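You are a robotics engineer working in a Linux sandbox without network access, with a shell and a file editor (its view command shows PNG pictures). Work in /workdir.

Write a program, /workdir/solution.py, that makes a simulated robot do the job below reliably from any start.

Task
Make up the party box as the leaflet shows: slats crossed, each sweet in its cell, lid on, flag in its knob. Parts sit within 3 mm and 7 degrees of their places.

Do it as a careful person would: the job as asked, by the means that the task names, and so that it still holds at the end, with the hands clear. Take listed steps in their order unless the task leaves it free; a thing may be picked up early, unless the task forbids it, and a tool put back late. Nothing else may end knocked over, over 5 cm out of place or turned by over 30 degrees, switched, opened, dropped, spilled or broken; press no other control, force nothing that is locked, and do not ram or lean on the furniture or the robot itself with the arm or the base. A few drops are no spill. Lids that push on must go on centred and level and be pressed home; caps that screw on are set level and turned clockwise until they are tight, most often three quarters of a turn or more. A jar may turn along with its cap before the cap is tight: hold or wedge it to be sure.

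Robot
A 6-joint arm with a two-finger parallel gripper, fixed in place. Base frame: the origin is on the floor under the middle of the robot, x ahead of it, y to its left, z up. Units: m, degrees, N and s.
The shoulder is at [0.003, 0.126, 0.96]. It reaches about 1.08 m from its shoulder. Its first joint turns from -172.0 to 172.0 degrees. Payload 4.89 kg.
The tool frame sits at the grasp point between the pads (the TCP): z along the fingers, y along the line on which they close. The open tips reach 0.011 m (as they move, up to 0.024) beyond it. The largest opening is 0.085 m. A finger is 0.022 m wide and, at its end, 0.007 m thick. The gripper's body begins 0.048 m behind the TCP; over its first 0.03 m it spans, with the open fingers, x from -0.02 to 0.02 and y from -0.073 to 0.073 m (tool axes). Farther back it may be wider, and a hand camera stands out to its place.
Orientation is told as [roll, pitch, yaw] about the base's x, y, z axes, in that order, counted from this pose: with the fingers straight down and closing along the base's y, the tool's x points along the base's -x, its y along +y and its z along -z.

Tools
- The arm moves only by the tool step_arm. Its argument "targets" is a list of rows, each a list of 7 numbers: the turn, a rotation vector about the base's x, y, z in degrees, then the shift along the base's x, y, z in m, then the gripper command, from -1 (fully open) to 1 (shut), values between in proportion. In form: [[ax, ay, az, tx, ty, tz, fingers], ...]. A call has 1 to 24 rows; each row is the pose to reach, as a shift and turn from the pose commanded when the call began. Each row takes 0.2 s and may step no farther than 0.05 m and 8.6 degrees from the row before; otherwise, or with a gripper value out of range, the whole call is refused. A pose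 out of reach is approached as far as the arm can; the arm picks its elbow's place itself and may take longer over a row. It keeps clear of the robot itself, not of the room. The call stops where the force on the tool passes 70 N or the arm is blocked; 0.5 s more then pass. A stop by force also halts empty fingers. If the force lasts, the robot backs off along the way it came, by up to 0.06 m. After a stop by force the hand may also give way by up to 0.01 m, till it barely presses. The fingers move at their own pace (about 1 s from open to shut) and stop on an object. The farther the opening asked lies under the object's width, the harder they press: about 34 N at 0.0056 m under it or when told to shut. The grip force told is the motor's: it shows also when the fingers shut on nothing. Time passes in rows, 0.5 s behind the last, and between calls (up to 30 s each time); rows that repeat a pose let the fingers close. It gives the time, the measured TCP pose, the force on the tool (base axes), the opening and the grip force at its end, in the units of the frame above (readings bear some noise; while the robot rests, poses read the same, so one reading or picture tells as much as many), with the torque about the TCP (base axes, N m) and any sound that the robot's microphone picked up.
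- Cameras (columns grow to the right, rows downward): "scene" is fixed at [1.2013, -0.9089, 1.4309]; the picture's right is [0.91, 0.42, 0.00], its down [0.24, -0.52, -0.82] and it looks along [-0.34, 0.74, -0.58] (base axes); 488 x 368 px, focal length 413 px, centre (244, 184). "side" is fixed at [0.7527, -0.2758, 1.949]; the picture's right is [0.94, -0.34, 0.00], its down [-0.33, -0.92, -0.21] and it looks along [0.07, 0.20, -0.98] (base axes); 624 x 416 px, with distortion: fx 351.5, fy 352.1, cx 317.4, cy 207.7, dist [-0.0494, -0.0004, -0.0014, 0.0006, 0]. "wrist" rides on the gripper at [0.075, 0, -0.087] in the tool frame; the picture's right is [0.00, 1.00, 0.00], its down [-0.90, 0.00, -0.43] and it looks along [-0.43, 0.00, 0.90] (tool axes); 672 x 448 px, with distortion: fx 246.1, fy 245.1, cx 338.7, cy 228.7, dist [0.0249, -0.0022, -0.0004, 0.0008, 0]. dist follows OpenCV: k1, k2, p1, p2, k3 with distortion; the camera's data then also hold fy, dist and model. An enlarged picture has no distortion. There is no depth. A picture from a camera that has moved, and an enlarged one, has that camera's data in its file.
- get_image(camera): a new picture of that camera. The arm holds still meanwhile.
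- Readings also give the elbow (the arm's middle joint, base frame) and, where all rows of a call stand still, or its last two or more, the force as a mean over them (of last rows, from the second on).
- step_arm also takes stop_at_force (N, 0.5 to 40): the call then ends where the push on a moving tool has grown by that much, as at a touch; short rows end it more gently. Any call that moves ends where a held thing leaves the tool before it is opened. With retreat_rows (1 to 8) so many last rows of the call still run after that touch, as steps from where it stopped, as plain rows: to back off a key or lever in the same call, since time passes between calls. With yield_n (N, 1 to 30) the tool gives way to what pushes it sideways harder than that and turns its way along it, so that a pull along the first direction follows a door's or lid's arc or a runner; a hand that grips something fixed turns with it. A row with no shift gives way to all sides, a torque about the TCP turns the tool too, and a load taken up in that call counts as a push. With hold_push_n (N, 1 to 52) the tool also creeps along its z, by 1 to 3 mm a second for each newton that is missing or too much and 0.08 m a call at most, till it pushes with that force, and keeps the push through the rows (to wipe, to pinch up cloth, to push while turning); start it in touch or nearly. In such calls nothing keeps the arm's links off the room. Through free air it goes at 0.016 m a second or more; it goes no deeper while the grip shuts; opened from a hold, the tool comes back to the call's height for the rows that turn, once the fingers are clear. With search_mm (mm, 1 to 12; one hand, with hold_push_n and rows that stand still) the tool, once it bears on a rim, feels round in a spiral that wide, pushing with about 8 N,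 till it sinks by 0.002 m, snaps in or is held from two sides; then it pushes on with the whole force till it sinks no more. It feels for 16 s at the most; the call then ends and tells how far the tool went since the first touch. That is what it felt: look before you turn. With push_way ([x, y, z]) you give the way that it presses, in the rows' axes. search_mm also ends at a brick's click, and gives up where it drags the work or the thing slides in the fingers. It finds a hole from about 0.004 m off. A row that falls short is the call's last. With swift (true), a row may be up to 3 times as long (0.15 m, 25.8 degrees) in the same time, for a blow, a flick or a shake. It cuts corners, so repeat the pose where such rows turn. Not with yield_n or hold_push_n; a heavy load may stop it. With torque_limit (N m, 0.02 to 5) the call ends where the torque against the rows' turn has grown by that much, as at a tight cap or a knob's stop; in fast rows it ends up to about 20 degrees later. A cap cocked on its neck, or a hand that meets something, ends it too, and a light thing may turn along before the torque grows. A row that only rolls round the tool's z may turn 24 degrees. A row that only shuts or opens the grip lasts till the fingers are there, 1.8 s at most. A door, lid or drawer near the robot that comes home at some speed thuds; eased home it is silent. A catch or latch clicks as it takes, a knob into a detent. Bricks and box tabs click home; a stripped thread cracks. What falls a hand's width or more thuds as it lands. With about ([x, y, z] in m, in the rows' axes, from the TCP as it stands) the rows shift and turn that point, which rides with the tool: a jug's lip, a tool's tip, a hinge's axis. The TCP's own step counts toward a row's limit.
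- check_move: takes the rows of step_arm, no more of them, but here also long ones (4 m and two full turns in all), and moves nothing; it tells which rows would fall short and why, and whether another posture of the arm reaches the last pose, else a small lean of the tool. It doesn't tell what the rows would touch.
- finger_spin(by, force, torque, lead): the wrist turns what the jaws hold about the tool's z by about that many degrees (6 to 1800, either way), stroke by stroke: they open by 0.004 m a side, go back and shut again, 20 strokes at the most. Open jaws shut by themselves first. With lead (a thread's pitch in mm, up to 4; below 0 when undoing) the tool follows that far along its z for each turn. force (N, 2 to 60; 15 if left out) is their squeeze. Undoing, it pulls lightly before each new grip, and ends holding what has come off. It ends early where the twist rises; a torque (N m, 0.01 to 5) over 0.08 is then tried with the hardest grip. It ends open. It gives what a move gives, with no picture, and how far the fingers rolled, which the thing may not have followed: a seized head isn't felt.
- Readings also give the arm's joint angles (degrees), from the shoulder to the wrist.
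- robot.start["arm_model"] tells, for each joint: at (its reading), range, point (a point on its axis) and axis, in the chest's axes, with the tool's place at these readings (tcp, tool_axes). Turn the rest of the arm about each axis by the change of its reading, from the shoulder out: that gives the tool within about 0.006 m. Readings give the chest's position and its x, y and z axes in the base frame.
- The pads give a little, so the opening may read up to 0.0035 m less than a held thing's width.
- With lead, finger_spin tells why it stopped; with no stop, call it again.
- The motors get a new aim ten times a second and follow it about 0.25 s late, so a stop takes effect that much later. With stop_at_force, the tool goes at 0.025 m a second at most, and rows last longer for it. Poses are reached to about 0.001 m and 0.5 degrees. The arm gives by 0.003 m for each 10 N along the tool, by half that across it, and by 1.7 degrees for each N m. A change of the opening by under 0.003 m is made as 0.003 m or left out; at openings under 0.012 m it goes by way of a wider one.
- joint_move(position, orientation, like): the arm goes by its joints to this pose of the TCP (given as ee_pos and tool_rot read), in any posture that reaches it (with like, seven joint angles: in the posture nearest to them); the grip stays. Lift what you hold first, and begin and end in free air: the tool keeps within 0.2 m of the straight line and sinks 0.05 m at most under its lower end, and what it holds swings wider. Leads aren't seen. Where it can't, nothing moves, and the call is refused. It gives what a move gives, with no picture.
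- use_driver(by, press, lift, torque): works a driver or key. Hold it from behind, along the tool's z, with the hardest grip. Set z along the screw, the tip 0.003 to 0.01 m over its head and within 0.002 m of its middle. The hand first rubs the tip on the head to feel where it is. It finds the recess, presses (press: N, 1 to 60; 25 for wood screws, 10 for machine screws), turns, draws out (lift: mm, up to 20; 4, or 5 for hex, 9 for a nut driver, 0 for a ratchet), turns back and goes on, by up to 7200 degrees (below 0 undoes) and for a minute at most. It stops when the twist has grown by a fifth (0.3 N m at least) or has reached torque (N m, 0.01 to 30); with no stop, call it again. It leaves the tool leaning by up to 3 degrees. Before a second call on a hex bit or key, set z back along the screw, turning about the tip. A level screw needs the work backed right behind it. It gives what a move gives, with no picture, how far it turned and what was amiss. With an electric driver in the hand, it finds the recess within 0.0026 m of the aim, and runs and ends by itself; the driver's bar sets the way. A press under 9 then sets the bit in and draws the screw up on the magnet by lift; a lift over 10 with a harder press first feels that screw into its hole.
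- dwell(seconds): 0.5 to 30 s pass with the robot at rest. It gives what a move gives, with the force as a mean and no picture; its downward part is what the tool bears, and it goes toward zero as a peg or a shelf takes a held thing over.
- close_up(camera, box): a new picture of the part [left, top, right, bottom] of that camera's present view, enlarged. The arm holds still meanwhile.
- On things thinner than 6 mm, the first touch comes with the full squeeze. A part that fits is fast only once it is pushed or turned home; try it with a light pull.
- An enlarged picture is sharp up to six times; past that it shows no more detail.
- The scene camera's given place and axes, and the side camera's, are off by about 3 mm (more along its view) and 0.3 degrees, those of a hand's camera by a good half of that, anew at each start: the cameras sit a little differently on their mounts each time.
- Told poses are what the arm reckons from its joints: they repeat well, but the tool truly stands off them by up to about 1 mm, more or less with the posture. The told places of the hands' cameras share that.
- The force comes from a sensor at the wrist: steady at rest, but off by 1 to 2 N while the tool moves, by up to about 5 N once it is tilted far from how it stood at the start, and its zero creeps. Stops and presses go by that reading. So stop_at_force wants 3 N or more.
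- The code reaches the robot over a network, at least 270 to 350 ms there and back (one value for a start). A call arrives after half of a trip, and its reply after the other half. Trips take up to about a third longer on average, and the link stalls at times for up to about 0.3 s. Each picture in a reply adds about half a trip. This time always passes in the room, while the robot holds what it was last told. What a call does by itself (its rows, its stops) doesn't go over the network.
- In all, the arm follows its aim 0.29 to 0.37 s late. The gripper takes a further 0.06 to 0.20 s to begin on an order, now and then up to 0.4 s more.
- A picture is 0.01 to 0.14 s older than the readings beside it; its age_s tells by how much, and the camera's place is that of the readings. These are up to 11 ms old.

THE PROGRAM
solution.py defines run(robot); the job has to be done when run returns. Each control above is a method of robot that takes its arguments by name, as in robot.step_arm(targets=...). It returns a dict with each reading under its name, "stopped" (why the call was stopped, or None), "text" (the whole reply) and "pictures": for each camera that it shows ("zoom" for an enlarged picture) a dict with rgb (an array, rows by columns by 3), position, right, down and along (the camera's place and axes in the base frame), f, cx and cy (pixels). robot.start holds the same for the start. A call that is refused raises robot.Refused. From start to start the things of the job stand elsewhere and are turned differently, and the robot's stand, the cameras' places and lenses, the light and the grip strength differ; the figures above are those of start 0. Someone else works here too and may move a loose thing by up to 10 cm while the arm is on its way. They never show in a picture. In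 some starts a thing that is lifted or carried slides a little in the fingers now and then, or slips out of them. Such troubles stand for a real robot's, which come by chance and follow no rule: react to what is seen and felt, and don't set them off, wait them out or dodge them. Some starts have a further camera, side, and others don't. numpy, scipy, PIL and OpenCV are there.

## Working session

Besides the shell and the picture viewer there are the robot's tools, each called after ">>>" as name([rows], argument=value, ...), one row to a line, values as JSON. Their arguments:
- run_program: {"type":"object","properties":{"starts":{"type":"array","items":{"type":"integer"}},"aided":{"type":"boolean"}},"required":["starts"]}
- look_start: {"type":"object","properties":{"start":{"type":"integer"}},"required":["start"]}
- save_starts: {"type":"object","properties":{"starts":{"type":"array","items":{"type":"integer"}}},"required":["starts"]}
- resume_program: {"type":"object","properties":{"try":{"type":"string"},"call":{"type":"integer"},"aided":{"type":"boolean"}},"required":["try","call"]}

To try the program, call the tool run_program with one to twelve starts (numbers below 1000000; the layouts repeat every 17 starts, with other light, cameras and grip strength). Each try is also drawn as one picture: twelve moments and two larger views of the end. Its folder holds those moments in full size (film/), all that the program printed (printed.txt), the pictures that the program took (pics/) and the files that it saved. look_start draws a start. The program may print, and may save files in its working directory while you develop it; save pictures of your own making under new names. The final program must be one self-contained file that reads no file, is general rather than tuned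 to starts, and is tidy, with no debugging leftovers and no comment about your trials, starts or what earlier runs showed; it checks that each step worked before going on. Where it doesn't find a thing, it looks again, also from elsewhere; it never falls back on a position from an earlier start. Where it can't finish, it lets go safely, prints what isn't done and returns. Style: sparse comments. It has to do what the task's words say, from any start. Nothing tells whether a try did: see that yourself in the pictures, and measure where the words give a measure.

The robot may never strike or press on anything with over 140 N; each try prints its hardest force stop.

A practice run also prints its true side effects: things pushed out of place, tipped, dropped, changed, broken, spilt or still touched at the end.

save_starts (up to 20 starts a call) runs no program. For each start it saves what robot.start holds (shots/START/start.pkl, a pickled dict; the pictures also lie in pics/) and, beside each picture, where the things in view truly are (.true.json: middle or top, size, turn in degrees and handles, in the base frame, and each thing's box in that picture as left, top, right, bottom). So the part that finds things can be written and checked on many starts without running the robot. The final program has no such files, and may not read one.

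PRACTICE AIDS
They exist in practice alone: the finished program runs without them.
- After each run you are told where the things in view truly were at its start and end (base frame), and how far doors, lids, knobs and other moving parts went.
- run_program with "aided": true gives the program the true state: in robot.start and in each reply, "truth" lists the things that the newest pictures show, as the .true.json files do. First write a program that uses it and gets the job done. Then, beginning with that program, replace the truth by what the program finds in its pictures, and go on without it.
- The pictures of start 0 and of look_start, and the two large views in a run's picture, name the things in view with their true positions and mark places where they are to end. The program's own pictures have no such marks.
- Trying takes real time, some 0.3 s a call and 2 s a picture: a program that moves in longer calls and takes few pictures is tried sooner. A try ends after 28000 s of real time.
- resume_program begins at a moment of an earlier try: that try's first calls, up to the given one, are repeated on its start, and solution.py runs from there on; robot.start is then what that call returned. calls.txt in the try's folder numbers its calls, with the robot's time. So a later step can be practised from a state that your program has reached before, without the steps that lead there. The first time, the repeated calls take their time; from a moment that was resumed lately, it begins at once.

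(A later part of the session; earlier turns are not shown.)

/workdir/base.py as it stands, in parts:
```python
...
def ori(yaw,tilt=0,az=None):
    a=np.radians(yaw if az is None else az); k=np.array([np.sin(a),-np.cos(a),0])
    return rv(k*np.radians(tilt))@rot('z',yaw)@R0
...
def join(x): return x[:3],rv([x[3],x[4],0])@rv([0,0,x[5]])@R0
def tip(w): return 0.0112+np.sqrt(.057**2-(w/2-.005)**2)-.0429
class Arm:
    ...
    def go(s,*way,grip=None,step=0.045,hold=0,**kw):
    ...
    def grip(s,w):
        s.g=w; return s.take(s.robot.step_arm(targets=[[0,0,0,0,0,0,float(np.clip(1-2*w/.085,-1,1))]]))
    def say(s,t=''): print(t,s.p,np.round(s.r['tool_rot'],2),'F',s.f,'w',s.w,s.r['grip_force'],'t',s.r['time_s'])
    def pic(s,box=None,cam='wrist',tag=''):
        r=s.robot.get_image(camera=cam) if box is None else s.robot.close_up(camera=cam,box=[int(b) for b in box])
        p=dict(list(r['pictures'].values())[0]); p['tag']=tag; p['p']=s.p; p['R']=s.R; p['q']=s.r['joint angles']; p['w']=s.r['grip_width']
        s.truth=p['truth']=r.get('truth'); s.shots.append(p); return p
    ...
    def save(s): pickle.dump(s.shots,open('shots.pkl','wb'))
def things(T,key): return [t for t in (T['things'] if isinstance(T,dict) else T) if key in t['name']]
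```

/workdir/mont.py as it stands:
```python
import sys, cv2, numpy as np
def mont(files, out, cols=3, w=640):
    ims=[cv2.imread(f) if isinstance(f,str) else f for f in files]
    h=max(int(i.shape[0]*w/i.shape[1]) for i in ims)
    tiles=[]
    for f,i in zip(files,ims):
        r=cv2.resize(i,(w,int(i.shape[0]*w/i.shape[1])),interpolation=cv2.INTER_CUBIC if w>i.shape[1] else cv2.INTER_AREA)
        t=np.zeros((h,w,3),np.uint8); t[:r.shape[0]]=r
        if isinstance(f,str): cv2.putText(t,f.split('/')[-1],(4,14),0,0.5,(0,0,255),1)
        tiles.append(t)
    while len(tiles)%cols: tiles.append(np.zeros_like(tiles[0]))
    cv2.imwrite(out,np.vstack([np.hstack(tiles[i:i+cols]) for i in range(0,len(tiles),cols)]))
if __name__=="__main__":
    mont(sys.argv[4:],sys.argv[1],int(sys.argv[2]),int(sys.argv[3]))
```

View /workdir/v/m1.png

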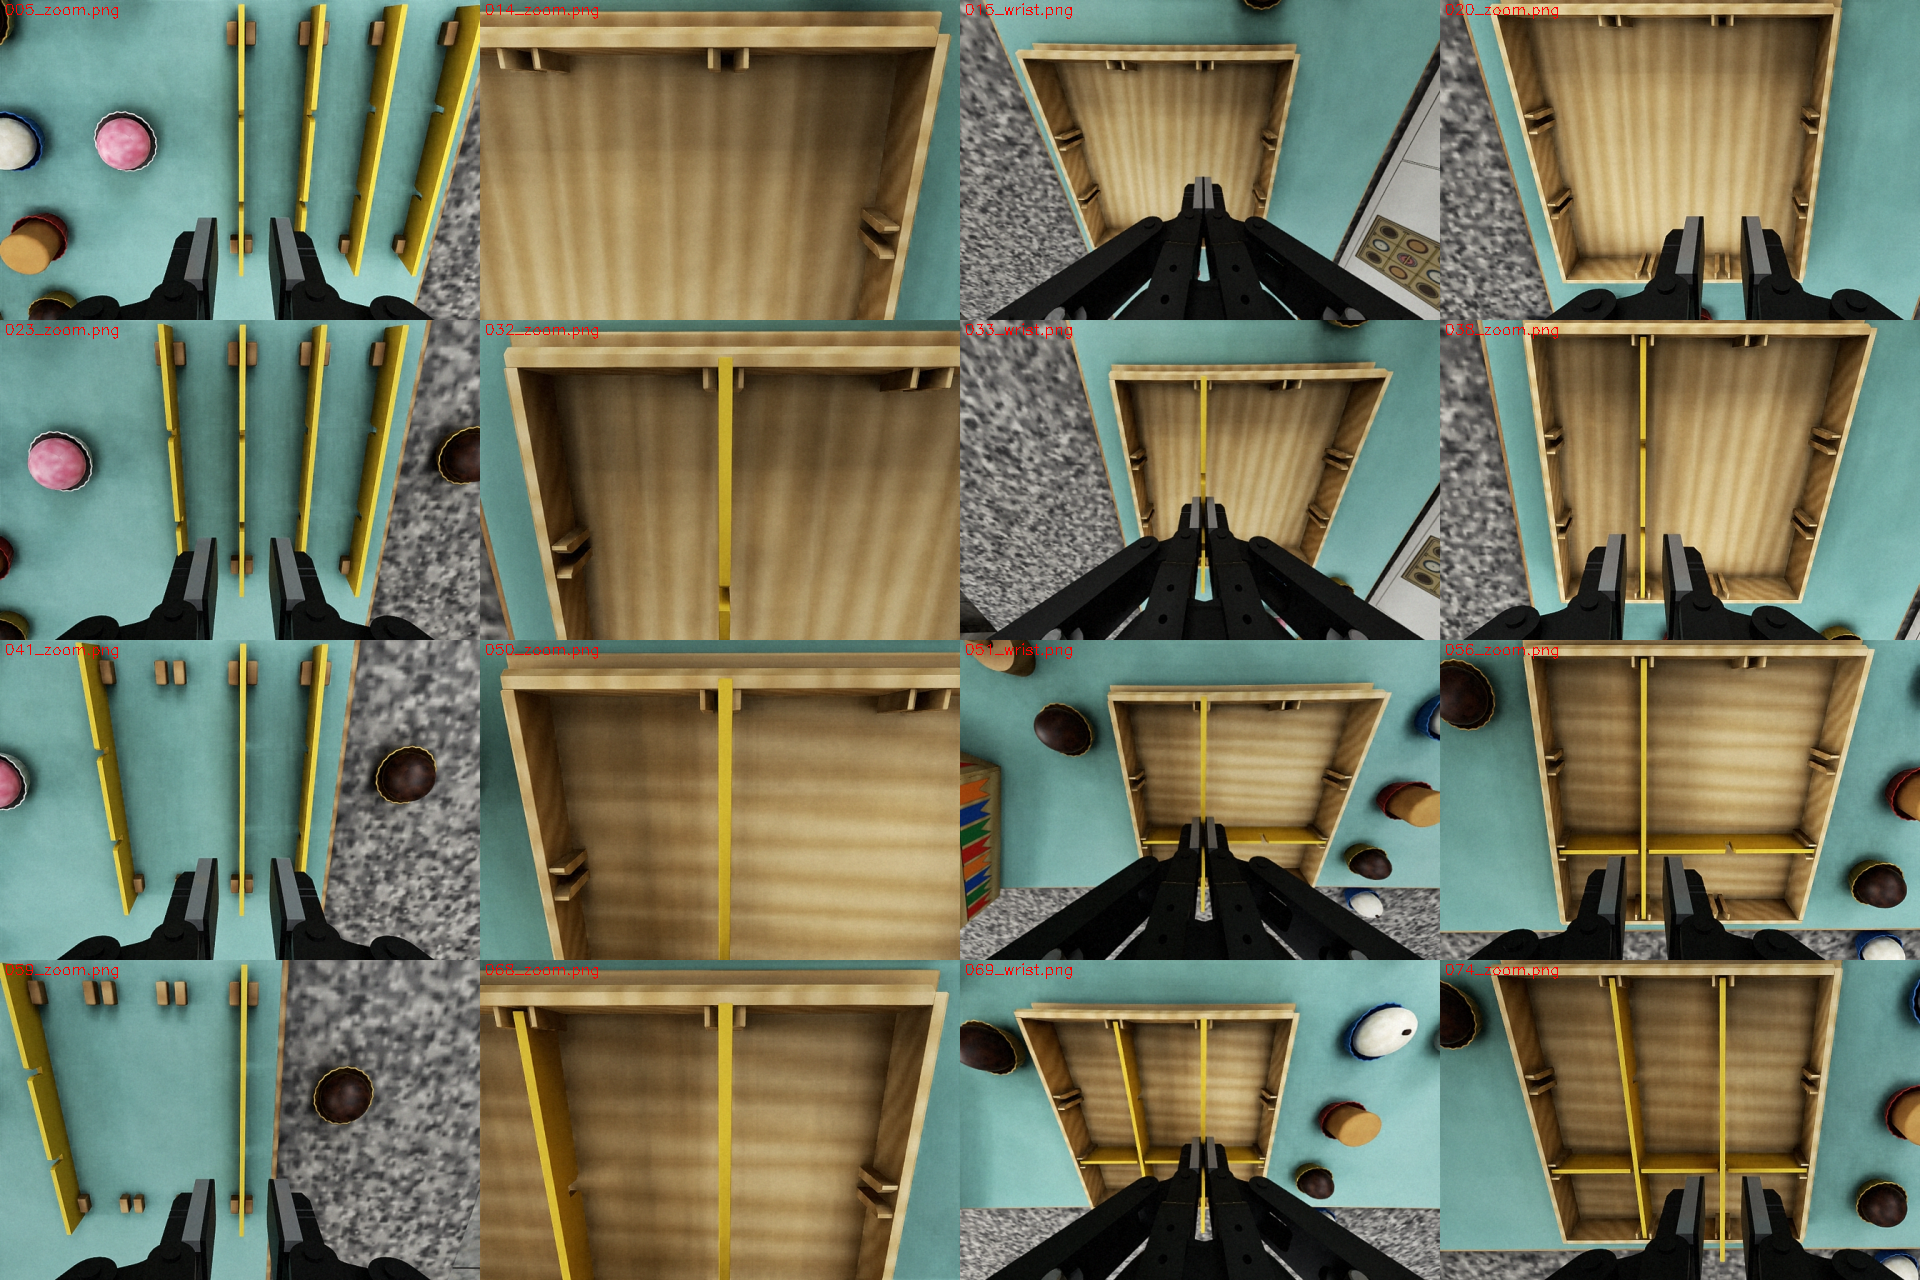

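```bash
cd /workdir; P=runs/009_start3/pics; python3 mont.py v/m1.png 3 600 $(ls $P/*.png | sed -n '21,29p')
```

```text
(no output)
```

View /workdir/v/m1.png

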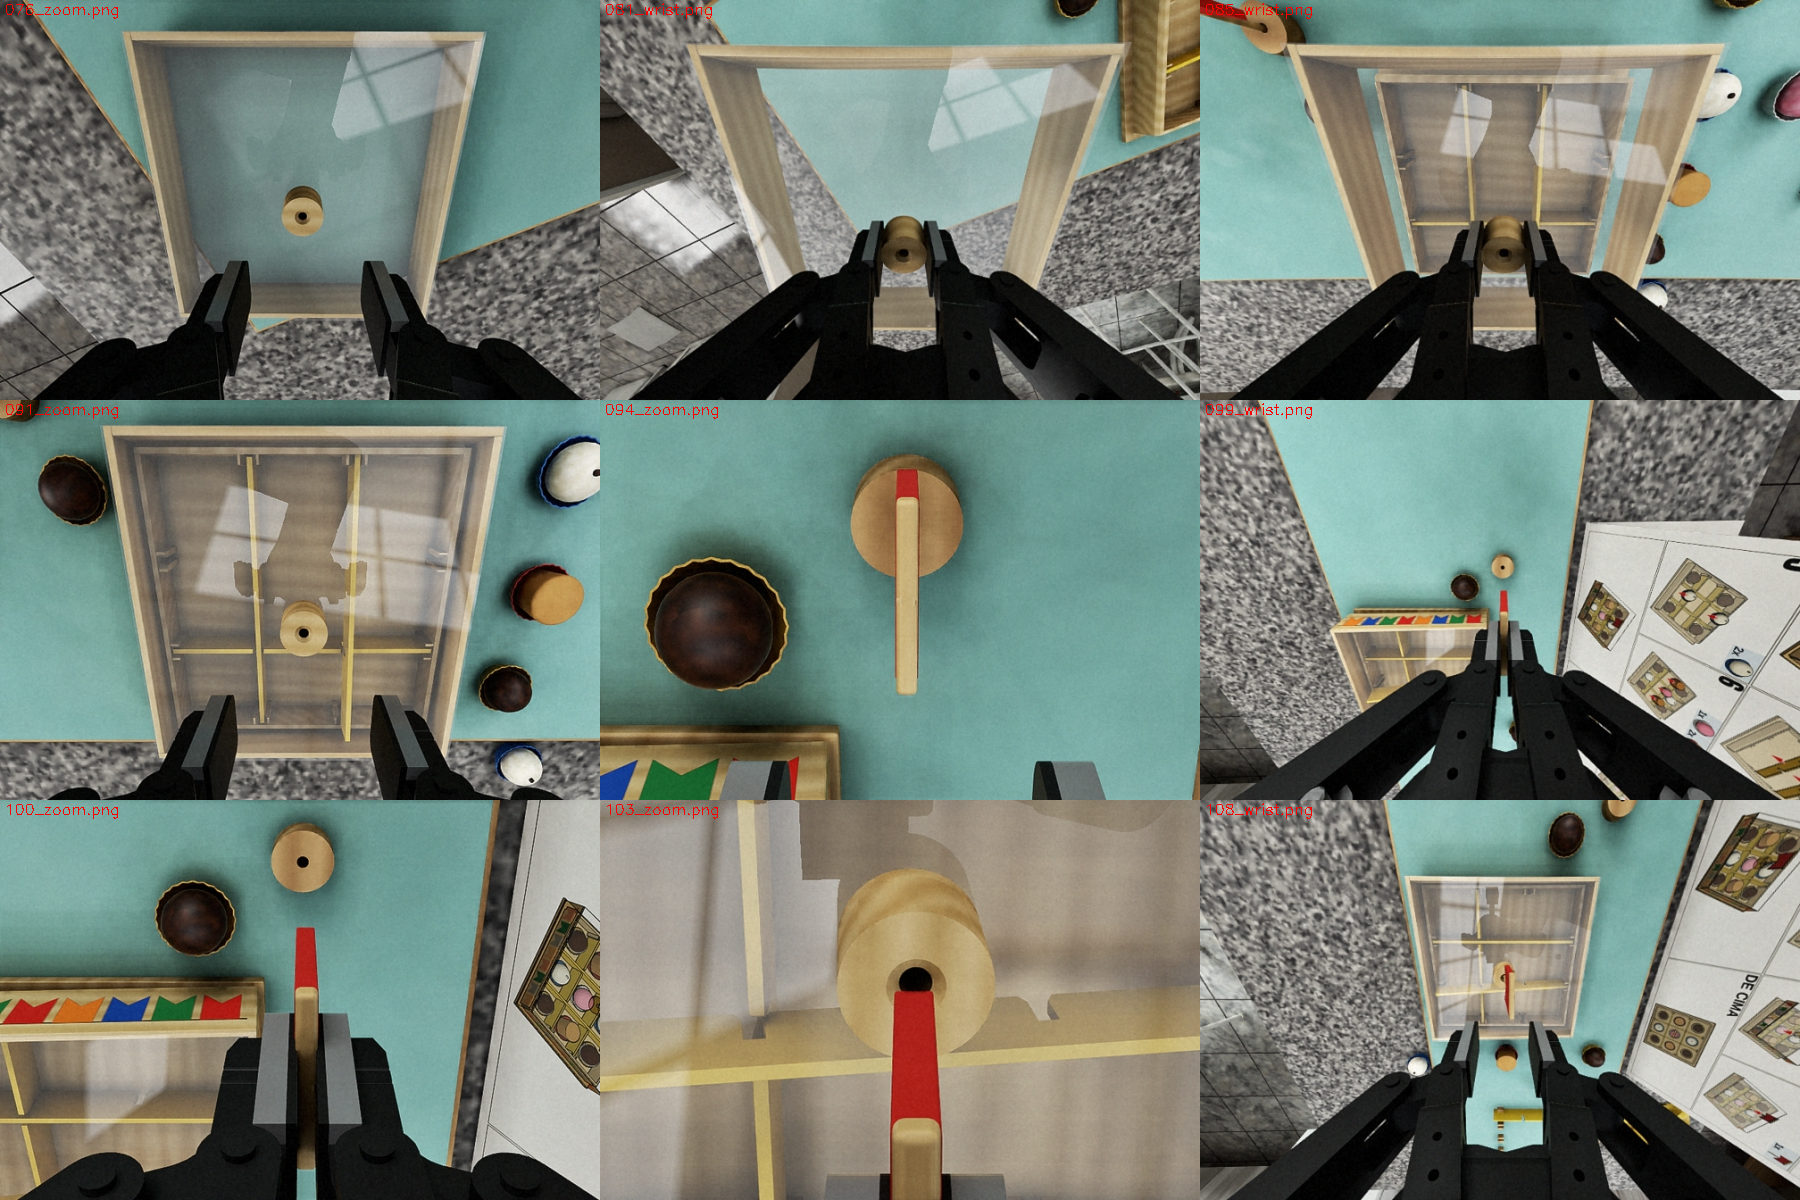

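```bash
cd /workdir; cat > e6.py <<'E'
LOG=[]
def log(*a): LOG.append(' '.join(str(x) for x in a)); open('log.txt','w').write('\n'.join(LOG)+'\n')
print=log
KNOWN=[]
def see(A,cam='wrist',tag=''):
    A.pic(cam=cam,tag=tag); note(A,A.truth,tag)
def note(A,T,tag):
    for t in things(T,''):
        if 'centre' not in t: continue
        same=[k for k in KNOWN if k['name']==t['name']]
        k=min(same,key=lambda k:np.linalg.norm(np.subtract(k['centre'],t['centre']))) if same else None
        d=np.linalg.norm(np.subtract(k['centre'],t['centre'])) if k else 9
        if d>.0025 or abs(k['tilt']-t['tilt'])>2:
            if tag!='start': log('   NEW',tag,t['name'],t['centre'],t['yaw'],t['tilt'],'tool',(np.array(t['centre'])-A.p)@A.R)
            KNOWN.append(t)
def near(A,key,c):
    L=things(A.truth,key)
    return min(L,key=lambda q:np.linalg.norm(q['centre']-np.array(c))) if L else None
def run(robot):
    A=Arm(robot); T=robot.start['truth']; note(A,T,'start')
    sl=sorted(t['centre'] for t in things(T,'slat')); B=np.array([sl[0][0]+0.065,sl[0][1]-0.295,0.7575])
    A.go(([A.p[0],A.p[1],1.1],None),([B[0]-.05,B[1],1.05],ori(0))); see(A,tag='start')
    for c,d,yaw in zip(sl,([-.028,0],[.028,0],[0,-.028],[0,.028]),(90,90,0,0)):
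      for k in range(3):
        zt=.764+tip(.003); log('slat',c,A.r['time_s'])
        A.go(([A.p[0],A.p[1],.88],None),([c[0],c[1],.88],ori(0)),grip=.02); see(A,tag='pre'); t=near(A,'slat',c); c=t['centre']
        if 20<t['tilt']<160: break
        A.go(([c[0],c[1],.81],None)); A.go(([c[0],c[1],zt],None),step=.008); A.grip(0)
        A.go(([c[0],c[1],.81],None),step=.01)
        if A.w<.001: log('  LOST lift',A.p); see(A,tag='lost'); continue
        P=B+[*d,0]; z0=zt+.0055
        A.go(([c[0],c[1],.86],None),([P[0],P[1],.86],ori(yaw)),([P[0],P[1],z0+.04],None))
        if A.w<.001: log('  LOST carry',A.p); see(A,tag='lost'); continue
        see(A,tag='over'); u=-A.R[:,0]; Rt=ori(yaw,-4)
        C=np.array([P[0],P[1],0]); off=np.array([0,0,zt-.764])@ori(yaw)
        def at(s,h,R): return (C+u*s+[0,0,.7695+h]+R@off,R)
        A.go(at(.003,.036,Rt),at(.003,.0275,Rt),at(-.001,.0275,Rt),at(-.001,.021,ori(yaw)),at(0,.015,ori(yaw)),step=.004); A.say('  toe')
        A.go(([P[0],P[1],z0-.003],None),step=.004,stop_at_force=8); A.say(f' in {A.p[2]-z0:.4f}')
        A.grip(.015); A.go(([P[0],P[1],.88],None)); see(A,tag='after'); break
    cells={'choc':[(-1,-1),(1,-1),(-1,1),(1,1)],'cocon':[(-1,0),(1,0)],'straw':[(0,0)],'fudge':[(0,-1),(0,1)]}
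    for key in cells:
      for t,ce in zip(things(T,key),cells[key]):
        c=np.array(t['centre'])
        for k in range(3):
            if np.hypot(c[0]-.06,c[1])>.86 or c[0]<B[0]-.165: break
            log(key,c,A.r['time_s'])
            A.go(([A.p[0],A.p[1],.87],None),([c[0],c[1],.87],ori(0)),grip=.05); see(A,tag='pre'); t=near(A,key,c)
            if t is None or t['tilt']>20: break
            c=np.array(t['centre']); h=.0165+tip(.033)
            A.go(([c[0],c[1],.82],None)); A.go(([c[0],c[1],t['foot_top_z'][0]+h],None),step=.008); A.grip(.029); A.say(' grip')
            A.go(([c[0],c[1],.85],None),step=.02)
            if A.w<.031: log('  LOST lift',A.p); see(A,tag='lost'); continue
            P=B+np.array([*ce,0])*.056
            A.go(([P[0],P[1],.85],None))
            if A.w<.031: log('  LOST carry',A.p); see(A,tag='lost'); continue
            see(A,tag='over')
            A.go(([P[0],P[1],.83],None)); A.go(([P[0],P[1],P[2]+h+.001],None),step=.006,stop_at_force=4); A.say(' down'); A.grip(A.w+.004); A.go(([P[0],P[1],.87],None),step=.02); see(A,tag='after'); break
    t=things(T,'lid')[0]
    for k in range(3):
        c=np.array(t['centre']); log('lid',c); tl=10 if np.hypot(c[0]-.06,c[1])>.86 else 0
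        y=(t['yaw']+30+45)%90-75
        A.go(([A.p[0],A.p[1],.9],None),([c[0],c[1],.9],ori(y,tl)),grip=.045); see(A,tag='pre'); t=near(A,'lid',c); c=np.array(t['centre']); y=(t['yaw']+30+45)%90-75
        G=np.array([c[0],c[1],t['foot_top_z'][1]-.014]); R=ori(y,tl); P=G-R[:,2]*tip(.024)
        A.go((P+[0,0,.03],R)); A.go((P,R),step=.01); A.grip(0); A.say('lid'); A.go((P+[0,0,.09],None),step=.02)
        if A.w<.01: log('  LOST lift',A.p); see(A,tag='lost'); continue
        R=ori(0,tl); P=np.array([B[0],B[1],.8245-.014])-R[:,2]*tip(.024)
        A.go((P+[0,0,.09],R),(P+[0,0,.04],R))
        if A.w<.01: log('  LOST carry',A.p); see(A,tag='lost'); continue
        see(A,tag='over'); A.go((P-[0,0,.004],R),step=.004,stop_at_force=15); A.say(f' on {A.p-P}'); A.grip(.045); A.go((P+[0,0,.1],None)); see(A,tag='after'); break
    L=near(A,'lid',B); t=things(T,'flag')[0]
    for k in range(3):
        c=np.array(t['centre']); log('flag',c); zt=.818+tip(.003)
        A.go(([c[0],c[1],.93],ori(90)),grip=.03); see(A,tag='pre'); t=near(A,'flag',c); c=np.array(t['centre'])
        A.go(([c[0],c[1],zt],None),step=.01); A.grip(0); A.go(([c[0],c[1],.95],None),step=.02)
        if A.w<.001: log('  LOST lift',A.p); see(A,tag='lost'); continue
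        z0=zt+L['foot_top_z'][1]-.752
        A.go(([B[0],B[1],.95],None),([B[0],B[1],z0+.005],None))
        if A.w<.001: log('  LOST carry',A.p); see(A,tag='lost'); continue
        see(A,tag='over'); A.go(([B[0],B[1],z0-.025],None),step=.003,stop_at_force=4); A.say(f' in {A.p[2]-z0:.4f}'); A.grip(.03); A.go((A.p+[0,0,.08],None)); see(A,tag='after'); break
    see(A,'scene','end'); A.save()
E
cat base.py e6.py > solution.py
```

```text
(no output)
```

>>> run_program(starts=[0,1,3,5,10,20,22,27], aided=true)

```text
start 0: the program crashed; ended at 9 s after 4 calls; force stops 0; side effects: none; picture: runs/010_start0/film.png
truly, at the start (base frame, m): divider slat middle [0.76, 0.165, 0.764], turned 180.0 degrees; divider slat middle [0.76, 0.205, 0.764], turned 180.0 degrees; divider slat middle [0.76, 0.245, 0.764], turned 180.0 degrees; divider slat middle [0.76, 0.285, 0.764], turned 180.0 degrees; chocolate sweet middle [0.996, -0.081, 0.756], turned -71.0 degrees; chocolate sweet middle [0.668, -0.059, 0.769], turned 89.0 degrees; chocolate sweet middle [0.833, 0.082, 0.769], turned -92.0 degrees; chocolate sweet middle [0.889, -0.318, 0.769], turned -67.0 degrees; coconut sweet middle [0.905, 0.088, 0.769], turned -165.0 degrees; coconut sweet middle [0.682, 0.006, 0.769], turned -168.0 degrees; peanut fudge middle [0.754, 0.017, 0.768], turned 59.0 degrees; peanut fudge middle [0.641, 0.125, 0.768], turned -5.0 degrees; strawberry sweet middle [0.767, 0.08, 0.769], turned -91.0 degrees; window lid middle [0.764, -0.491, 0.785], turned 87.0 degrees; little flag middle [0.71, -0.293, 0.794], turned 90.0 degrees; yellow t-shirt middle [0.512, 0.246, 0.772], its own corners (two of the hem, then the upper outer ends) [[0.591, 0.25, 0.741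], [0.519, 0.242, 0.741], [0.463, 0.344, 0.741], [0.567, 0.169, 0.741]], the middle of its top edge [0.428, 0.269, 0.745], 20% lying open
truly, at the end (base frame, m): divider slat middle [0.76, 0.165, 0.764], turned 180.0 degrees; divider slat middle [0.76, 0.205, 0.764], turned 180.0 degrees; divider slat middle [0.76, 0.245, 0.764], turned 180.0 degrees; divider slat middle [0.76, 0.285, 0.764], turned 180.0 degrees; chocolate sweet middle [0.996, -0.081, 0.756], turned -71.0 degrees; chocolate sweet middle [0.668, -0.059, 0.769], turned 89.0 degrees; chocolate sweet middle [0.833, 0.082, 0.769], turned -92.0 degrees; chocolate sweet middle [0.889, -0.318, 0.769], turned -67.0 degrees; coconut sweet middle [0.905, 0.088, 0.769], turned -165.0 degrees; coconut sweet middle [0.682, 0.006, 0.769], turned -168.0 degrees; peanut fudge middle [0.754, 0.017, 0.768], turned 59.0 degrees; peanut fudge middle [0.641, 0.125, 0.768], turned -5.0 degrees; strawberry sweet middle [0.767, 0.08, 0.769], turned -91.0 degrees; window lid middle [0.764, -0.491, 0.785], turned 87.0 degrees; little flag middle [0.71, -0.293, 0.794], turned 90.0 degrees; yellow t-shirt middle [0.512, 0.246, 0.772], its own corners (two of the hem, then the upper outer ends) [[0.591, 0.25, 0.741], [0.519, 0.242, 0.741], [0.463, 0.344, 0.741], [0.567, 0.169, 0.741]], the middle of its top edge [0.428, 0.269, 0.745], 20% lying open
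Traceback (most recent call last):
  File "solution.py", line 74, in run
    A.go(([A.p[0],A.p[1],.88],None),([c[0],c[1],.88],ori(0)),grip=.02); see(A,tag='pre'); t=near(A,'slat',c); c=t['centre']
                                                                        ~~~^^^^^^^^^^^^^
  File "solution.py", line 54, in see
    A.pic(cam=cam,tag=tag); note(A,A.truth,tag)
                            ~~~~^^^^^^^^^^^^^^^
  File "solution.py", line 61, in note
    if d>.0025 or abs(k['tilt']-t['tilt'])>2:
                      ~^^^^^^^^
KeyError: 'tilt'

start 1: the program crashed; ended at 9 s after 4 calls; force stops 0; side effects: none; picture: runs/010_start1/film.png
truly, at the start (base frame, m): divider slat middle [0.76, 0.115, 0.764], turned -180.0 degrees; divider slat middle [0.76, 0.155, 0.764], turned -180.0 degrees; divider slat middle [0.76, 0.195, 0.764], turned -180.0 degrees; divider slat middle [0.76, 0.235, 0.764], turned -180.0 degrees; chocolate sweet middle [0.981, 0.054, 0.757], turned -83.0 degrees; chocolate sweet middle [0.747, 0.308, 0.757], turned 112.0 degrees; chocolate sweet middle [0.682, -0.086, 0.769], turned 13.0 degrees; chocolate sweet middle [0.815, -0.327, 0.769], turned -124.0 degrees; coconut sweet middle [0.975, -0.101, 0.757], turned 178.0 degrees; coconut sweet middle [0.766, 0.028, 0.769], turned 95.0 degrees; peanut fudge middle [0.83, -0.032, 0.768], turned 71.0 degrees; peanut fudge middle [0.68, 0.045, 0.768], turned 90.0 degrees; strawberry sweet middle [0.661, -0.02, 0.769], turned -3.0 degrees; window lid middle [0.797, -0.508, 0.785], turned 29.0 degrees; little flag middle [0.71, -0.342, 0.794], turned 90.0 degrees; yellow t-shirt middle [0.512, 0.196, 0.772], its own corners (two of the hem, then the upper outer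 ends) [[0.591, 0.2, 0.741], [0.519, 0.192, 0.741], [0.463, 0.294, 0.741], [0.567, 0.119, 0.741]], the middle of its top edge [0.428, 0.219, 0.745], 20% lying open
truly, at the end (base frame, m): divider slat middle [0.76, 0.115, 0.764], turned -180.0 degrees; divider slat middle [0.76, 0.155, 0.764], turned -180.0 degrees; divider slat middle [0.76, 0.195, 0.764], turned -180.0 degrees; divider slat middle [0.76, 0.235, 0.764], turned -180.0 degrees; chocolate sweet middle [0.981, 0.054, 0.757], turned -83.0 degrees; chocolate sweet middle [0.747, 0.308, 0.757], turned 112.0 degrees; chocolate sweet middle [0.682, -0.086, 0.769], turned 13.0 degrees; chocolate sweet middle [0.815, -0.327, 0.769], turned -124.0 degrees; coconut sweet middle [0.975, -0.101, 0.757], turned 178.0 degrees; coconut sweet middle [0.766, 0.028, 0.769], turned 95.0 degrees; peanut fudge middle [0.83, -0.032, 0.768], turned 71.0 degrees; peanut fudge middle [0.68, 0.045, 0.768], turned 90.0 degrees; strawberry sweet middle [0.661, -0.02, 0.769], turned -3.0 degrees; window lid middle [0.797, -0.508, 0.785], turned 29.0 degrees; little flag middle [0.71, -0.342, 0.794], turned 90.0 degrees; yellow t-shirt middle [0.512, 0.196, 0.772], its own corners (two of the hem, then the upper outer ends) [[0.591, 0.2, 0.741], [0.519, 0.192, 0.741], [0.463, 0.294, 0.741], [0.567, 0.119, 0.741]], the middle of its top edge [0.428, 0.219, 0.745], 20% lying open
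Traceback (most recent call last):
  File "solution.py", line 74, in run
    A.go(([A.p[0],A.p[1],.88],None),([c[0],c[1],.88],ori(0)),grip=.02); see(A,tag='pre'); t=near(A,'slat',c); c=t['centre']
                                                                        ~~~^^^^^^^^^^^^^
  File "solution.py", line 54, in see
    A.pic(cam=cam,tag=tag); note(A,A.truth,tag)
                            ~~~~^^^^^^^^^^^^^^^
  File "solution.py", line 61, in note
    if d>.0025 or abs(k['tilt']-t['tilt'])>2:
                      ~^^^^^^^^
KeyError: 'tilt'

start 3: the program crashed; ended at 7 s after 4 calls; force stops 0; side effects: none; picture: runs/010_start3/film.png
truly, at the start (base frame, m): divider slat middle [0.76, 0.165, 0.764], turned 180.0 degrees; divider slat middle [0.76, 0.205, 0.764], turned 180.0 degrees; divider slat middle [0.76, 0.245, 0.764], turned 180.0 degrees; divider slat middle [0.76, 0.285, 0.764], turned 180.0 degrees; chocolate sweet middle [0.76, -0.262, 0.769], turned -98.0 degrees; chocolate sweet middle [0.749, 0.349, 0.757], turned 173.0 degrees; chocolate sweet middle [0.68, 0.025, 0.769], turned 90.0 degrees; chocolate sweet middle [0.891, 0.018, 0.769], turned -48.0 degrees; coconut sweet middle [0.97, 0.053, 0.757], turned 156.0 degrees; coconut sweet middle [0.75, 0.025, 0.769], turned 90.0 degrees; peanut fudge middle [0.82, 0.025, 0.768], turned 90.0 degrees; peanut fudge middle [0.647, 0.107, 0.768], turned 126.0 degrees; strawberry sweet middle [0.75, 0.095, 0.769], turned 90.0 degrees; window lid middle [0.834, -0.464, 0.785], turned 64.0 degrees; little flag middle [0.71, -0.293, 0.794], turned 90.0 degrees; sweets leaflet middle [0.51, -0.13, 0.873], turned 90.0 degrees
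truly, at the end (base frame, m): divider slat middle [0.76, 0.165, 0.764], turned 180.0 degrees; divider slat middle [0.76, 0.205, 0.764], turned 180.0 degrees; divider slat middle [0.76, 0.245, 0.764], turned 180.0 degrees; divider slat middle [0.76, 0.285, 0.764], turned 180.0 degrees; chocolate sweet middle [0.76, -0.262, 0.769], turned -98.0 degrees; chocolate sweet middle [0.749, 0.349, 0.757], turned 173.0 degrees; chocolate sweet middle [0.68, 0.025, 0.769], turned 90.0 degrees; chocolate sweet middle [0.891, 0.018, 0.769], turned -48.0 degrees; coconut sweet middle [0.97, 0.053, 0.757], turned 156.0 degrees; coconut sweet middle [0.75, 0.025, 0.769], turned 90.0 degrees; peanut fudge middle [0.82, 0.025, 0.768], turned 90.0 degrees; peanut fudge middle [0.647, 0.107, 0.768], turned 126.0 degrees; strawberry sweet middle [0.75, 0.095, 0.769], turned 90.0 degrees; window lid middle [0.834, -0.464, 0.785], turned 64.0 degrees; little flag middle [0.71, -0.293, 0.794], turned 90.0 degrees; yellow t-shirt middle [0.512, 0.246, 0.772], its own corners (two of the hem, then the upper outer ends) [[0.591, 0.25, 0.741], [0.519, 0.242, 0.741], [0.463, 0.344, 0.741], [0.567, 0.169, 0.741]], the middle of its top edge [0.428, 0.269, 0.745], 20% lying open
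Traceback (most recent call last):
  File "solution.py", line 74, in run
    A.go(([A.p[0],A.p[1],.88],None),([c[0],c[1],.88],ori(0)),grip=.02); see(A,tag='pre'); t=near(A,'slat',c); c=t['centre']
                                                                        ~~~^^^^^^^^^^^^^
  File "solution.py", line 54, in see
    A.pic(cam=cam,tag=tag); note(A,A.truth,tag)
                            ~~~~^^^^^^^^^^^^^^^
  File "solution.py", line 62, in note
    if tag!='start': log('   NEW',tag,t['name'],t['centre'],t['yaw'],t['tilt'],'tool',(np.array(t['centre'])-A.p)@A.R)
                                                            ~^^^^^^^
KeyError: 'yaw'

start 5: the program crashed; ended at 8 s after 4 calls; force stops 0; side effects: none; picture: runs/010_start5/film.png
truly, at the start (base frame, m): divider slat middle [0.71, 0.065, 0.764], turned 180.0 degrees; divider slat middle [0.71, 0.105, 0.764], turned 180.0 degrees; divider slat middle [0.71, 0.145, 0.764], turned 180.0 degrees; divider slat middle [0.71, 0.185, 0.764], turned 180.0 degrees; chocolate sweet middle [0.918, -0.014, 0.757], turned -20.0 degrees; chocolate sweet middle [0.761, -0.055, 0.769], turned -63.0 degrees; chocolate sweet middle [0.678, -0.055, 0.769], turned 1.0 degrees; chocolate sweet middle [0.944, -0.27, 0.756], turned -58.0 degrees; coconut sweet middle [0.936, -0.152, 0.756], turned -147.0 degrees; coconut sweet middle [0.625, -0.154, 0.769], turned 163.0 degrees; peanut fudge middle [0.72, 0.006, 0.768], turned 2.0 degrees; peanut fudge middle [0.642, 0.026, 0.768], turned -92.0 degrees; strawberry sweet middle [0.705, 0.259, 0.757], turned -140.0 degrees; window lid middle [0.738, -0.585, 0.785], turned 2.0 degrees; little flag middle [0.66, -0.393, 0.794], turned 90.0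 degrees; yellow t-shirt middle [0.462, 0.146, 0.772], its own corners (two of the hem, then the upper outer ends) [[0.541, 0.15, 0.741], [0.469, 0.142, 0.741], [0.413, 0.244, 0.741], [0.517, 0.069, 0.741]], the middle of its top edge [0.378, 0.169, 0.745], 20% lying open
truly, at the end (base frame, m): divider slat middle [0.71, 0.065, 0.764], turned 180.0 degrees; divider slat middle [0.71, 0.105, 0.764], turned 180.0 degrees; divider slat middle [0.71, 0.145, 0.764], turned 180.0 degrees; divider slat middle [0.71, 0.185, 0.764], turned 180.0 degrees; chocolate sweet middle [0.918, -0.014, 0.757], turned -20.0 degrees; chocolate sweet middle [0.761, -0.055, 0.769], turned -63.0 degrees; chocolate sweet middle [0.678, -0.055, 0.769], turned 1.0 degrees; chocolate sweet middle [0.944, -0.27, 0.756], turned -58.0 degrees; coconut sweet middle [0.936, -0.152, 0.756], turned -147.0 degrees; coconut sweet middle [0.625, -0.154, 0.769], turned 163.0 degrees; peanut fudge middle [0.72, 0.006, 0.768], turned 2.0 degrees; peanut fudge middle [0.642, 0.026, 0.768], turned -92.0 degrees; strawberry sweet middle [0.705, 0.259, 0.757], turned -140.0 degrees; window lid middle [0.738, -0.585, 0.785], turned 2.0 degrees; little flag middle [0.66, -0.393, 0.794], turned 90.0 degrees; yellow t-shirt middle [0.462, 0.146, 0.772], its own corners (two of the hem, then the upper outer ends) [[0.541, 0.15, 0.741], [0.469, 0.142, 0.741], [0.413, 0.244, 0.741], [0.517, 0.069, 0.741]], the middle of its top edge [0.378, 0.169, 0.745], 20% lying open
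Traceback (most recent call last):
  File "solution.py", line 74, in run
    A.go(([A.p[0],A.p[1],.88],None),([c[0],c[1],.88],ori(0)),grip=.02); see(A,tag='pre'); t=near(A,'slat',c); c=t['centre']
                                                                        ~~~^^^^^^^^^^^^^
  File "solution.py", line 54, in see
    A.pic(cam=cam,tag=tag); note(A,A.truth,tag)
                            ~~~~^^^^^^^^^^^^^^^
  File "solution.py", line 61, in note
    if d>.0025 or abs(k['tilt']-t['tilt'])>2:
                      ~^^^^^^^^
KeyError: 'tilt'

start 10: the program crashed; ended at 8 s after 4 calls; force stops 0; side effects: none; picture: runs/010_start10/film.png
truly, at the start (base frame, m): divider slat middle [0.71, 0.115, 0.764], turned -180.0 degrees; divider slat middle [0.71, 0.155, 0.764], turned -180.0 degrees; divider slat middle [0.71, 0.195, 0.764], turned -180.0 degrees; divider slat middle [0.71, 0.235, 0.764], turned -180.0 degrees; chocolate sweet middle [0.918, -0.167, 0.757], turned -135.0 degrees; chocolate sweet middle [0.588, -0.09, 0.769], turned 1.0 degrees; chocolate sweet middle [0.63, -0.025, 0.769], turned 90.0 degrees; chocolate sweet middle [0.84, -0.43, 0.769], turned -66.0 degrees; coconut sweet middle [0.918, -0.009, 0.757], turned 50.0 degrees; coconut sweet middle [0.616, 0.029, 0.769], turned 6.0 degrees; peanut fudge middle [0.723, -0.037, 0.768], turned 121.0 degrees; peanut fudge middle [0.698, 0.074, 0.768], turned -67.0 degrees; strawberry sweet middle [0.742, 0.288, 0.757], turned 59.0 degrees; window lid middle [0.654, -0.542, 0.785], turned 39.0 degrees; little flag middle [0.66, -0.342, 0.794], turned 90.0 degrees; sweets leaflet middle [0.459, -0.18, 0.873], turned 90.0 degrees
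truly, at the end (base frame, m): divider slat middle [0.71, 0.115, 0.764], turned -180.0 degrees; divider slat middle [0.71, 0.155, 0.764], turned -180.0 degrees; divider slat middle [0.71, 0.195, 0.764], turned -180.0 degrees; divider slat middle [0.71, 0.235, 0.764], turned -180.0 degrees; chocolate sweet middle [0.918, -0.167, 0.757], turned -135.0 degrees; chocolate sweet middle [0.588, -0.09, 0.769], turned 1.0 degrees; chocolate sweet middle [0.63, -0.025, 0.769], turned 90.0 degrees; chocolate sweet middle [0.84, -0.43, 0.769], turned -66.0 degrees; coconut sweet middle [0.918, -0.009, 0.757], turned 50.0 degrees; coconut sweet middle [0.616, 0.029, 0.769], turned 6.0 degrees; peanut fudge middle [0.723, -0.037, 0.768], turned 121.0 degrees; peanut fudge middle [0.698, 0.074, 0.768], turned -67.0 degrees; strawberry sweet middle [0.742, 0.288, 0.757], turned 59.0 degrees; window lid middle [0.654, -0.542, 0.785], turned 39.0 degrees; little flag middle [0.66, -0.342, 0.794], turned 90.0 degrees; yellow t-shirt middle [0.462, 0.196, 0.772], its own corners (two of the hem, then the upper outer ends) [[0.541, 0.2, 0.741], [0.469, 0.192, 0.741], [0.413, 0.294, 0.741], [0.517, 0.119, 0.741]], the middle of its top edge [0.378, 0.219, 0.745], 20% lying open
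Traceback (most recent call last):
  File "solution.py", line 74, in run
    A.go(([A.p[0],A.p[1],.88],None),([c[0],c[1],.88],ori(0)),grip=.02); see(A,tag='pre'); t=near(A,'slat',c); c=t['centre']
                                                                        ~~~^^^^^^^^^^^^^
  File "solution.py", line 54, in see
    A.pic(cam=cam,tag=tag); note(A,A.truth,tag)
                            ~~~~^^^^^^^^^^^^^^^
  File "solution.py", line 62, in note
    if tag!='start': log('   NEW',tag,t['name'],t['centre'],t['yaw'],t['tilt'],'tool',(np.array(t['centre'])-A.p)@A.R)
                                                            ~^^^^^^^
KeyError: 'yaw'

start 20: the program crashed; ended at 7 s after 4 calls; force stops 0; side effects: none; picture: runs/010_start20/film.png
truly, at the start (base frame, m): divider slat middle [0.76, 0.165, 0.764], turned 180.0 degrees; divider slat middle [0.76, 0.205, 0.764], turned 180.0 degrees; divider slat middle [0.76, 0.245, 0.764], turned 180.0 degrees; divider slat middle [0.76, 0.285, 0.764], turned 180.0 degrees; chocolate sweet middle [0.76, -0.262, 0.769], turned -98.0 degrees; chocolate sweet middle [0.749, 0.349, 0.757], turned 173.0 degrees; chocolate sweet middle [0.68, 0.025, 0.769], turned 90.0 degrees; chocolate sweet middle [0.891, 0.018, 0.769], turned -48.0 degrees; coconut sweet middle [0.97, 0.053, 0.757], turned 156.0 degrees; coconut sweet middle [0.75, 0.025, 0.769], turned 90.0 degrees; peanut fudge middle [0.82, 0.025, 0.768], turned 90.0 degrees; peanut fudge middle [0.647, 0.107, 0.768], turned 126.0 degrees; strawberry sweet middle [0.75, 0.095, 0.769], turned 90.0 degrees; window lid middle [0.834, -0.464, 0.785], turned 64.0 degrees; little flag middle [0.71, -0.293, 0.794], turned 90.0 degrees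; sweets leaflet middle [0.51, -0.13, 0.873], turned 90.0 degrees
truly, at the end (base frame, m): divider slat middle [0.76, 0.165, 0.764], turned 180.0 degrees; divider slat middle [0.76, 0.205, 0.764], turned 180.0 degrees; divider slat middle [0.76, 0.245, 0.764], turned 180.0 degrees; divider slat middle [0.76, 0.285, 0.764], turned 180.0 degrees; chocolate sweet middle [0.76, -0.262, 0.769], turned -98.0 degrees; chocolate sweet middle [0.749, 0.349, 0.757], turned 173.0 degrees; chocolate sweet middle [0.68, 0.025, 0.769], turned 90.0 degrees; chocolate sweet middle [0.891, 0.018, 0.769], turned -48.0 degrees; coconut sweet middle [0.97, 0.053, 0.757], turned 156.0 degrees; coconut sweet middle [0.75, 0.025, 0.769], turned 90.0 degrees; peanut fudge middle [0.82, 0.025, 0.768], turned 90.0 degrees; peanut fudge middle [0.647, 0.107, 0.768], turned 126.0 degrees; strawberry sweet middle [0.75, 0.095, 0.769], turned 90.0 degrees; window lid middle [0.834, -0.464, 0.785], turned 64.0 degrees; little flag middle [0.71, -0.293, 0.794], turned 90.0 degrees; yellow t-shirt middle [0.512, 0.246, 0.772], its own corners (two of the hem, then the upper outer ends) [[0.591, 0.25, 0.741], [0.519, 0.242, 0.741], [0.463, 0.344, 0.741], [0.567, 0.169, 0.741]], the middle of its top edge [0.428, 0.269, 0.745], 20% lying open
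Traceback (most recent call last):
  File "solution.py", line 74, in run
    A.go(([A.p[0],A.p[1],.88],None),([c[0],c[1],.88],ori(0)),grip=.02); see(A,tag='pre'); t=near(A,'slat',c); c=t['centre']
                                                                        ~~~^^^^^^^^^^^^^
  File "solution.py", line 54, in see
    A.pic(cam=cam,tag=tag); note(A,A.truth,tag)
                            ~~~~^^^^^^^^^^^^^^^
  File "solution.py", line 62, in note
    if tag!='start': log('   NEW',tag,t['name'],t['centre'],t['yaw'],t['tilt'],'tool',(np.array(t['centre'])-A.p)@A.R)
                                                            ~^^^^^^^
KeyError: 'yaw'

start 22: the program crashed; ended at 8 s after 4 calls; force stops 0; side effects: none; picture: runs/010_start22/film.png
truly, at the start (base frame, m): divider slat middle [0.71, 0.065, 0.764], turned 180.0 degrees; divider slat middle [0.71, 0.105, 0.764], turned 180.0 degrees; divider slat middle [0.71, 0.145, 0.764], turned 180.0 degrees; divider slat middle [0.71, 0.185, 0.764], turned 180.0 degrees; chocolate sweet middle [0.918, -0.014, 0.757], turned -20.0 degrees; chocolate sweet middle [0.761, -0.055, 0.769], turned -63.0 degrees; chocolate sweet middle [0.678, -0.055, 0.769], turned 1.0 degrees; chocolate sweet middle [0.944, -0.27, 0.756], turned -58.0 degrees; coconut sweet middle [0.936, -0.152, 0.756], turned -147.0 degrees; coconut sweet middle [0.625, -0.154, 0.769], turned 163.0 degrees; peanut fudge middle [0.72, 0.006, 0.768], turned 2.0 degrees; peanut fudge middle [0.642, 0.026, 0.768], turned -92.0 degrees; strawberry sweet middle [0.705, 0.259, 0.757], turned -140.0 degrees; window lid middle [0.738, -0.585, 0.785], turned 2.0 degrees; little flag middle [0.66, -0.393, 0.794], turned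 90.0 degrees; yellow t-shirt middle [0.462, 0.146, 0.772], its own corners (two of the hem, then the upper outer ends) [[0.541, 0.15, 0.741], [0.469, 0.142, 0.741], [0.413, 0.244, 0.741], [0.517, 0.069, 0.741]], the middle of its top edge [0.378, 0.169, 0.745], 20% lying open
truly, at the end (base frame, m): divider slat middle [0.71, 0.065, 0.764], turned 180.0 degrees; divider slat middle [0.71, 0.105, 0.764], turned 180.0 degrees; divider slat middle [0.71, 0.145, 0.764], turned 180.0 degrees; divider slat middle [0.71, 0.185, 0.764], turned 180.0 degrees; chocolate sweet middle [0.918, -0.014, 0.757], turned -20.0 degrees; chocolate sweet middle [0.761, -0.055, 0.769], turned -63.0 degrees; chocolate sweet middle [0.678, -0.055, 0.769], turned 1.0 degrees; chocolate sweet middle [0.944, -0.27, 0.756], turned -58.0 degrees; coconut sweet middle [0.936, -0.152, 0.756], turned -147.0 degrees; coconut sweet middle [0.625, -0.154, 0.769], turned 163.0 degrees; peanut fudge middle [0.72, 0.006, 0.768], turned 2.0 degrees; peanut fudge middle [0.642, 0.026, 0.768], turned -92.0 degrees; strawberry sweet middle [0.705, 0.259, 0.757], turned -140.0 degrees; window lid middle [0.738, -0.585, 0.785], turned 2.0 degrees; little flag middle [0.66, -0.393, 0.794], turned 90.0 degrees; yellow t-shirt middle [0.462, 0.146, 0.772], its own corners (two of the hem, then the upper outer ends) [[0.541, 0.15, 0.741], [0.469, 0.142, 0.741], [0.413, 0.244, 0.741], [0.517, 0.069, 0.741]], the middle of its top edge [0.378, 0.169, 0.745], 20% lying open
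Traceback (most recent call last):
  File "solution.py", line 74, in run
    A.go(([A.p[0],A.p[1],.88],None),([c[0],c[1],.88],ori(0)),grip=.02); see(A,tag='pre'); t=near(A,'slat',c); c=t['centre']
                                                                        ~~~^^^^^^^^^^^^^
  File "solution.py", line 54, in see
    A.pic(cam=cam,tag=tag); note(A,A.truth,tag)
                            ~~~~^^^^^^^^^^^^^^^
  File "solution.py", line 61, in note
    if d>.0025 or abs(k['tilt']-t['tilt'])>2:
                      ~^^^^^^^^
KeyError: 'tilt'

start 27: the program crashed; ended at 9 s after 4 calls; force stops 0; side effects: none; picture: runs/010_start27/film.png
truly, at the start (base frame, m): divider slat middle [0.71, 0.115, 0.764], turned -180.0 degrees; divider slat middle [0.71, 0.155, 0.764], turned -180.0 degrees; divider slat middle [0.71, 0.195, 0.764], turned -180.0 degrees; divider slat middle [0.71, 0.235, 0.764], turned -180.0 degrees; chocolate sweet middle [0.918, -0.167, 0.757], turned -135.0 degrees; chocolate sweet middle [0.588, -0.09, 0.769], turned 1.0 degrees; chocolate sweet middle [0.63, -0.025, 0.769], turned 90.0 degrees; chocolate sweet middle [0.84, -0.43, 0.769], turned -66.0 degrees; coconut sweet middle [0.918, -0.009, 0.757], turned 50.0 degrees; coconut sweet middle [0.616, 0.029, 0.769], turned 6.0 degrees; peanut fudge middle [0.723, -0.037, 0.768], turned 121.0 degrees; peanut fudge middle [0.698, 0.074, 0.768], turned -67.0 degrees; strawberry sweet middle [0.742, 0.288, 0.757], turned 59.0 degrees; window lid middle [0.654, -0.542, 0.785], turned 39.0 degrees; little flag middle [0.66, -0.342, 0.794], turned 90.0 degrees; yellow t-shirt middle [0.462, 0.196, 0.772], its own corners (two of the hem, then the upper outer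 ends) [[0.541, 0.2, 0.741], [0.469, 0.192, 0.741], [0.413, 0.294, 0.741], [0.517, 0.119, 0.741]], the middle of its top edge [0.378, 0.219, 0.745], 20% lying open
truly, at the end (base frame, m): divider slat middle [0.71, 0.115, 0.764], turned -180.0 degrees; divider slat middle [0.71, 0.155, 0.764], turned -180.0 degrees; divider slat middle [0.71, 0.195, 0.764], turned -180.0 degrees; divider slat middle [0.71, 0.235, 0.764], turned -180.0 degrees; chocolate sweet middle [0.918, -0.167, 0.757], turned -135.0 degrees; chocolate sweet middle [0.588, -0.09, 0.769], turned 1.0 degrees; chocolate sweet middle [0.63, -0.025, 0.769], turned 90.0 degrees; chocolate sweet middle [0.84, -0.43, 0.769], turned -66.0 degrees; coconut sweet middle [0.918, -0.009, 0.757], turned 50.0 degrees; coconut sweet middle [0.616, 0.029, 0.769], turned 6.0 degrees; peanut fudge middle [0.723, -0.037, 0.768], turned 121.0 degrees; peanut fudge middle [0.698, 0.074, 0.768], turned -67.0 degrees; strawberry sweet middle [0.742, 0.288, 0.757], turned 59.0 degrees; window lid middle [0.654, -0.542, 0.785], turned 39.0 degrees; little flag middle [0.66, -0.342, 0.794], turned 90.0 degrees; yellow t-shirt middle [0.462, 0.196, 0.772], its own corners (two of the hem, then the upper outer ends) [[0.541, 0.2, 0.741], [0.469, 0.192, 0.741], [0.413, 0.294, 0.741], [0.517, 0.119, 0.741]], the middle of its top edge [0.378, 0.219, 0.745], 20% lying open
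Traceback (most recent call last):
  File "solution.py", line 74, in run
    A.go(([A.p[0],A.p[1],.88],None),([c[0],c[1],.88],ori(0)),grip=.02); see(A,tag='pre'); t=near(A,'slat',c); c=t['centre']
                                                                        ~~~^^^^^^^^^^^^^
  File "solution.py", line 54, in see
    A.pic(cam=cam,tag=tag); note(A,A.truth,tag)
                            ~~~~^^^^^^^^^^^^^^^
  File "solution.py", line 61, in note
    if d>.0025 or abs(k['tilt']-t['tilt'])>2:
                      ~^^^^^^^^
KeyError: 'tilt'
```

```bash
cd /workdir; rm -rf runs/010_*; sed -i "s/if 'centre' not in t: continue/if 'tilt' not in t or 'yaw' not in t: continue/" e6.py; cat > wrap.py <<'E'
_run=run
def run(robot):
    import traceback
    try: _run(robot)
    except Exception: log(traceback.format_exc())
E
cat base.py e6.py wrap.py > solution.py
```

```text
(no output)
```

>>> run_program(starts=[3], aided=true)

```text
start 3: the program ran to its end; ended at 286 s after 169 calls; force stops 0; side effects: none; picture: runs/011_start3/film.png
truly, at the start (base frame, m): divider slat middle [0.76, 0.165, 0.764], turned 180.0 degrees; divider slat middle [0.76, 0.205, 0.764], turned 180.0 degrees; divider slat middle [0.76, 0.245, 0.764], turned 180.0 degrees; divider slat middle [0.76, 0.285, 0.764], turned 180.0 degrees; chocolate sweet middle [0.76, -0.262, 0.769], turned -98.0 degrees; chocolate sweet middle [0.749, 0.349, 0.757], turned 173.0 degrees; chocolate sweet middle [0.68, 0.025, 0.769], turned 90.0 degrees; chocolate sweet middle [0.891, 0.018, 0.769], turned -48.0 degrees; coconut sweet middle [0.97, 0.053, 0.757], turned 156.0 degrees; coconut sweet middle [0.75, 0.025, 0.769], turned 90.0 degrees; peanut fudge middle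 [0.82, 0.025, 0.768], turned 90.0 degrees; peanut fudge middle [0.647, 0.107, 0.768], turned 126.0 degrees; strawberry sweet middle [0.75, 0.095, 0.769], turned 90.0 degrees; window lid middle [0.834, -0.464, 0.785], turned 64.0 degrees; little flag middle [0.71, -0.293, 0.794], turned 90.0 degrees; sweets leaflet middle [0.51, -0.13, 0.873], turned 90.0 degrees
truly, at the end (base frame, m): divider slat middle [0.799, -0.133, 0.77], turned -92.0 degrees; divider slat middle [0.855, -0.136, 0.781], turned -93.0 degrees; divider slat middle [0.873, -0.136, 0.794], turned 103.0 degrees; divider slat middle [0.828, -0.106, 0.777], turned 178.0 degrees; chocolate sweet middle [0.769, -0.19, 0.775], turned -103.0 degrees; chocolate sweet middle [0.871, -0.174, 0.776], turned -122.0 degrees; chocolate sweet middle [0.769, -0.075, 0.775], turned 90.0 degrees; chocolate sweet middle [0.894, -0.074, 0.776], turned -60.0 degrees; coconut sweet middle [0.97, 0.053, 0.757], turned 156.0 degrees; coconut sweet middle [0.897, -0.127, 0.791], turned 102.0 degrees; peanut fudge middle [0.825, -0.187, 0.774], turned 90.0 degrees; peanut fudge middle [0.647, 0.107, 0.768], turned 126.0 degrees; strawberry sweet middle [0.825, -0.129, 0.775], turned 90.0 degrees; window lid middle [0.826, -0.136, 0.796], turned 88.0 degrees; little flag middle [0.823, -0.165, 0.81], turned 35.0 degrees; sweets box middle [0.827, -0.135, 0.768], turned 88.0 degrees
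```

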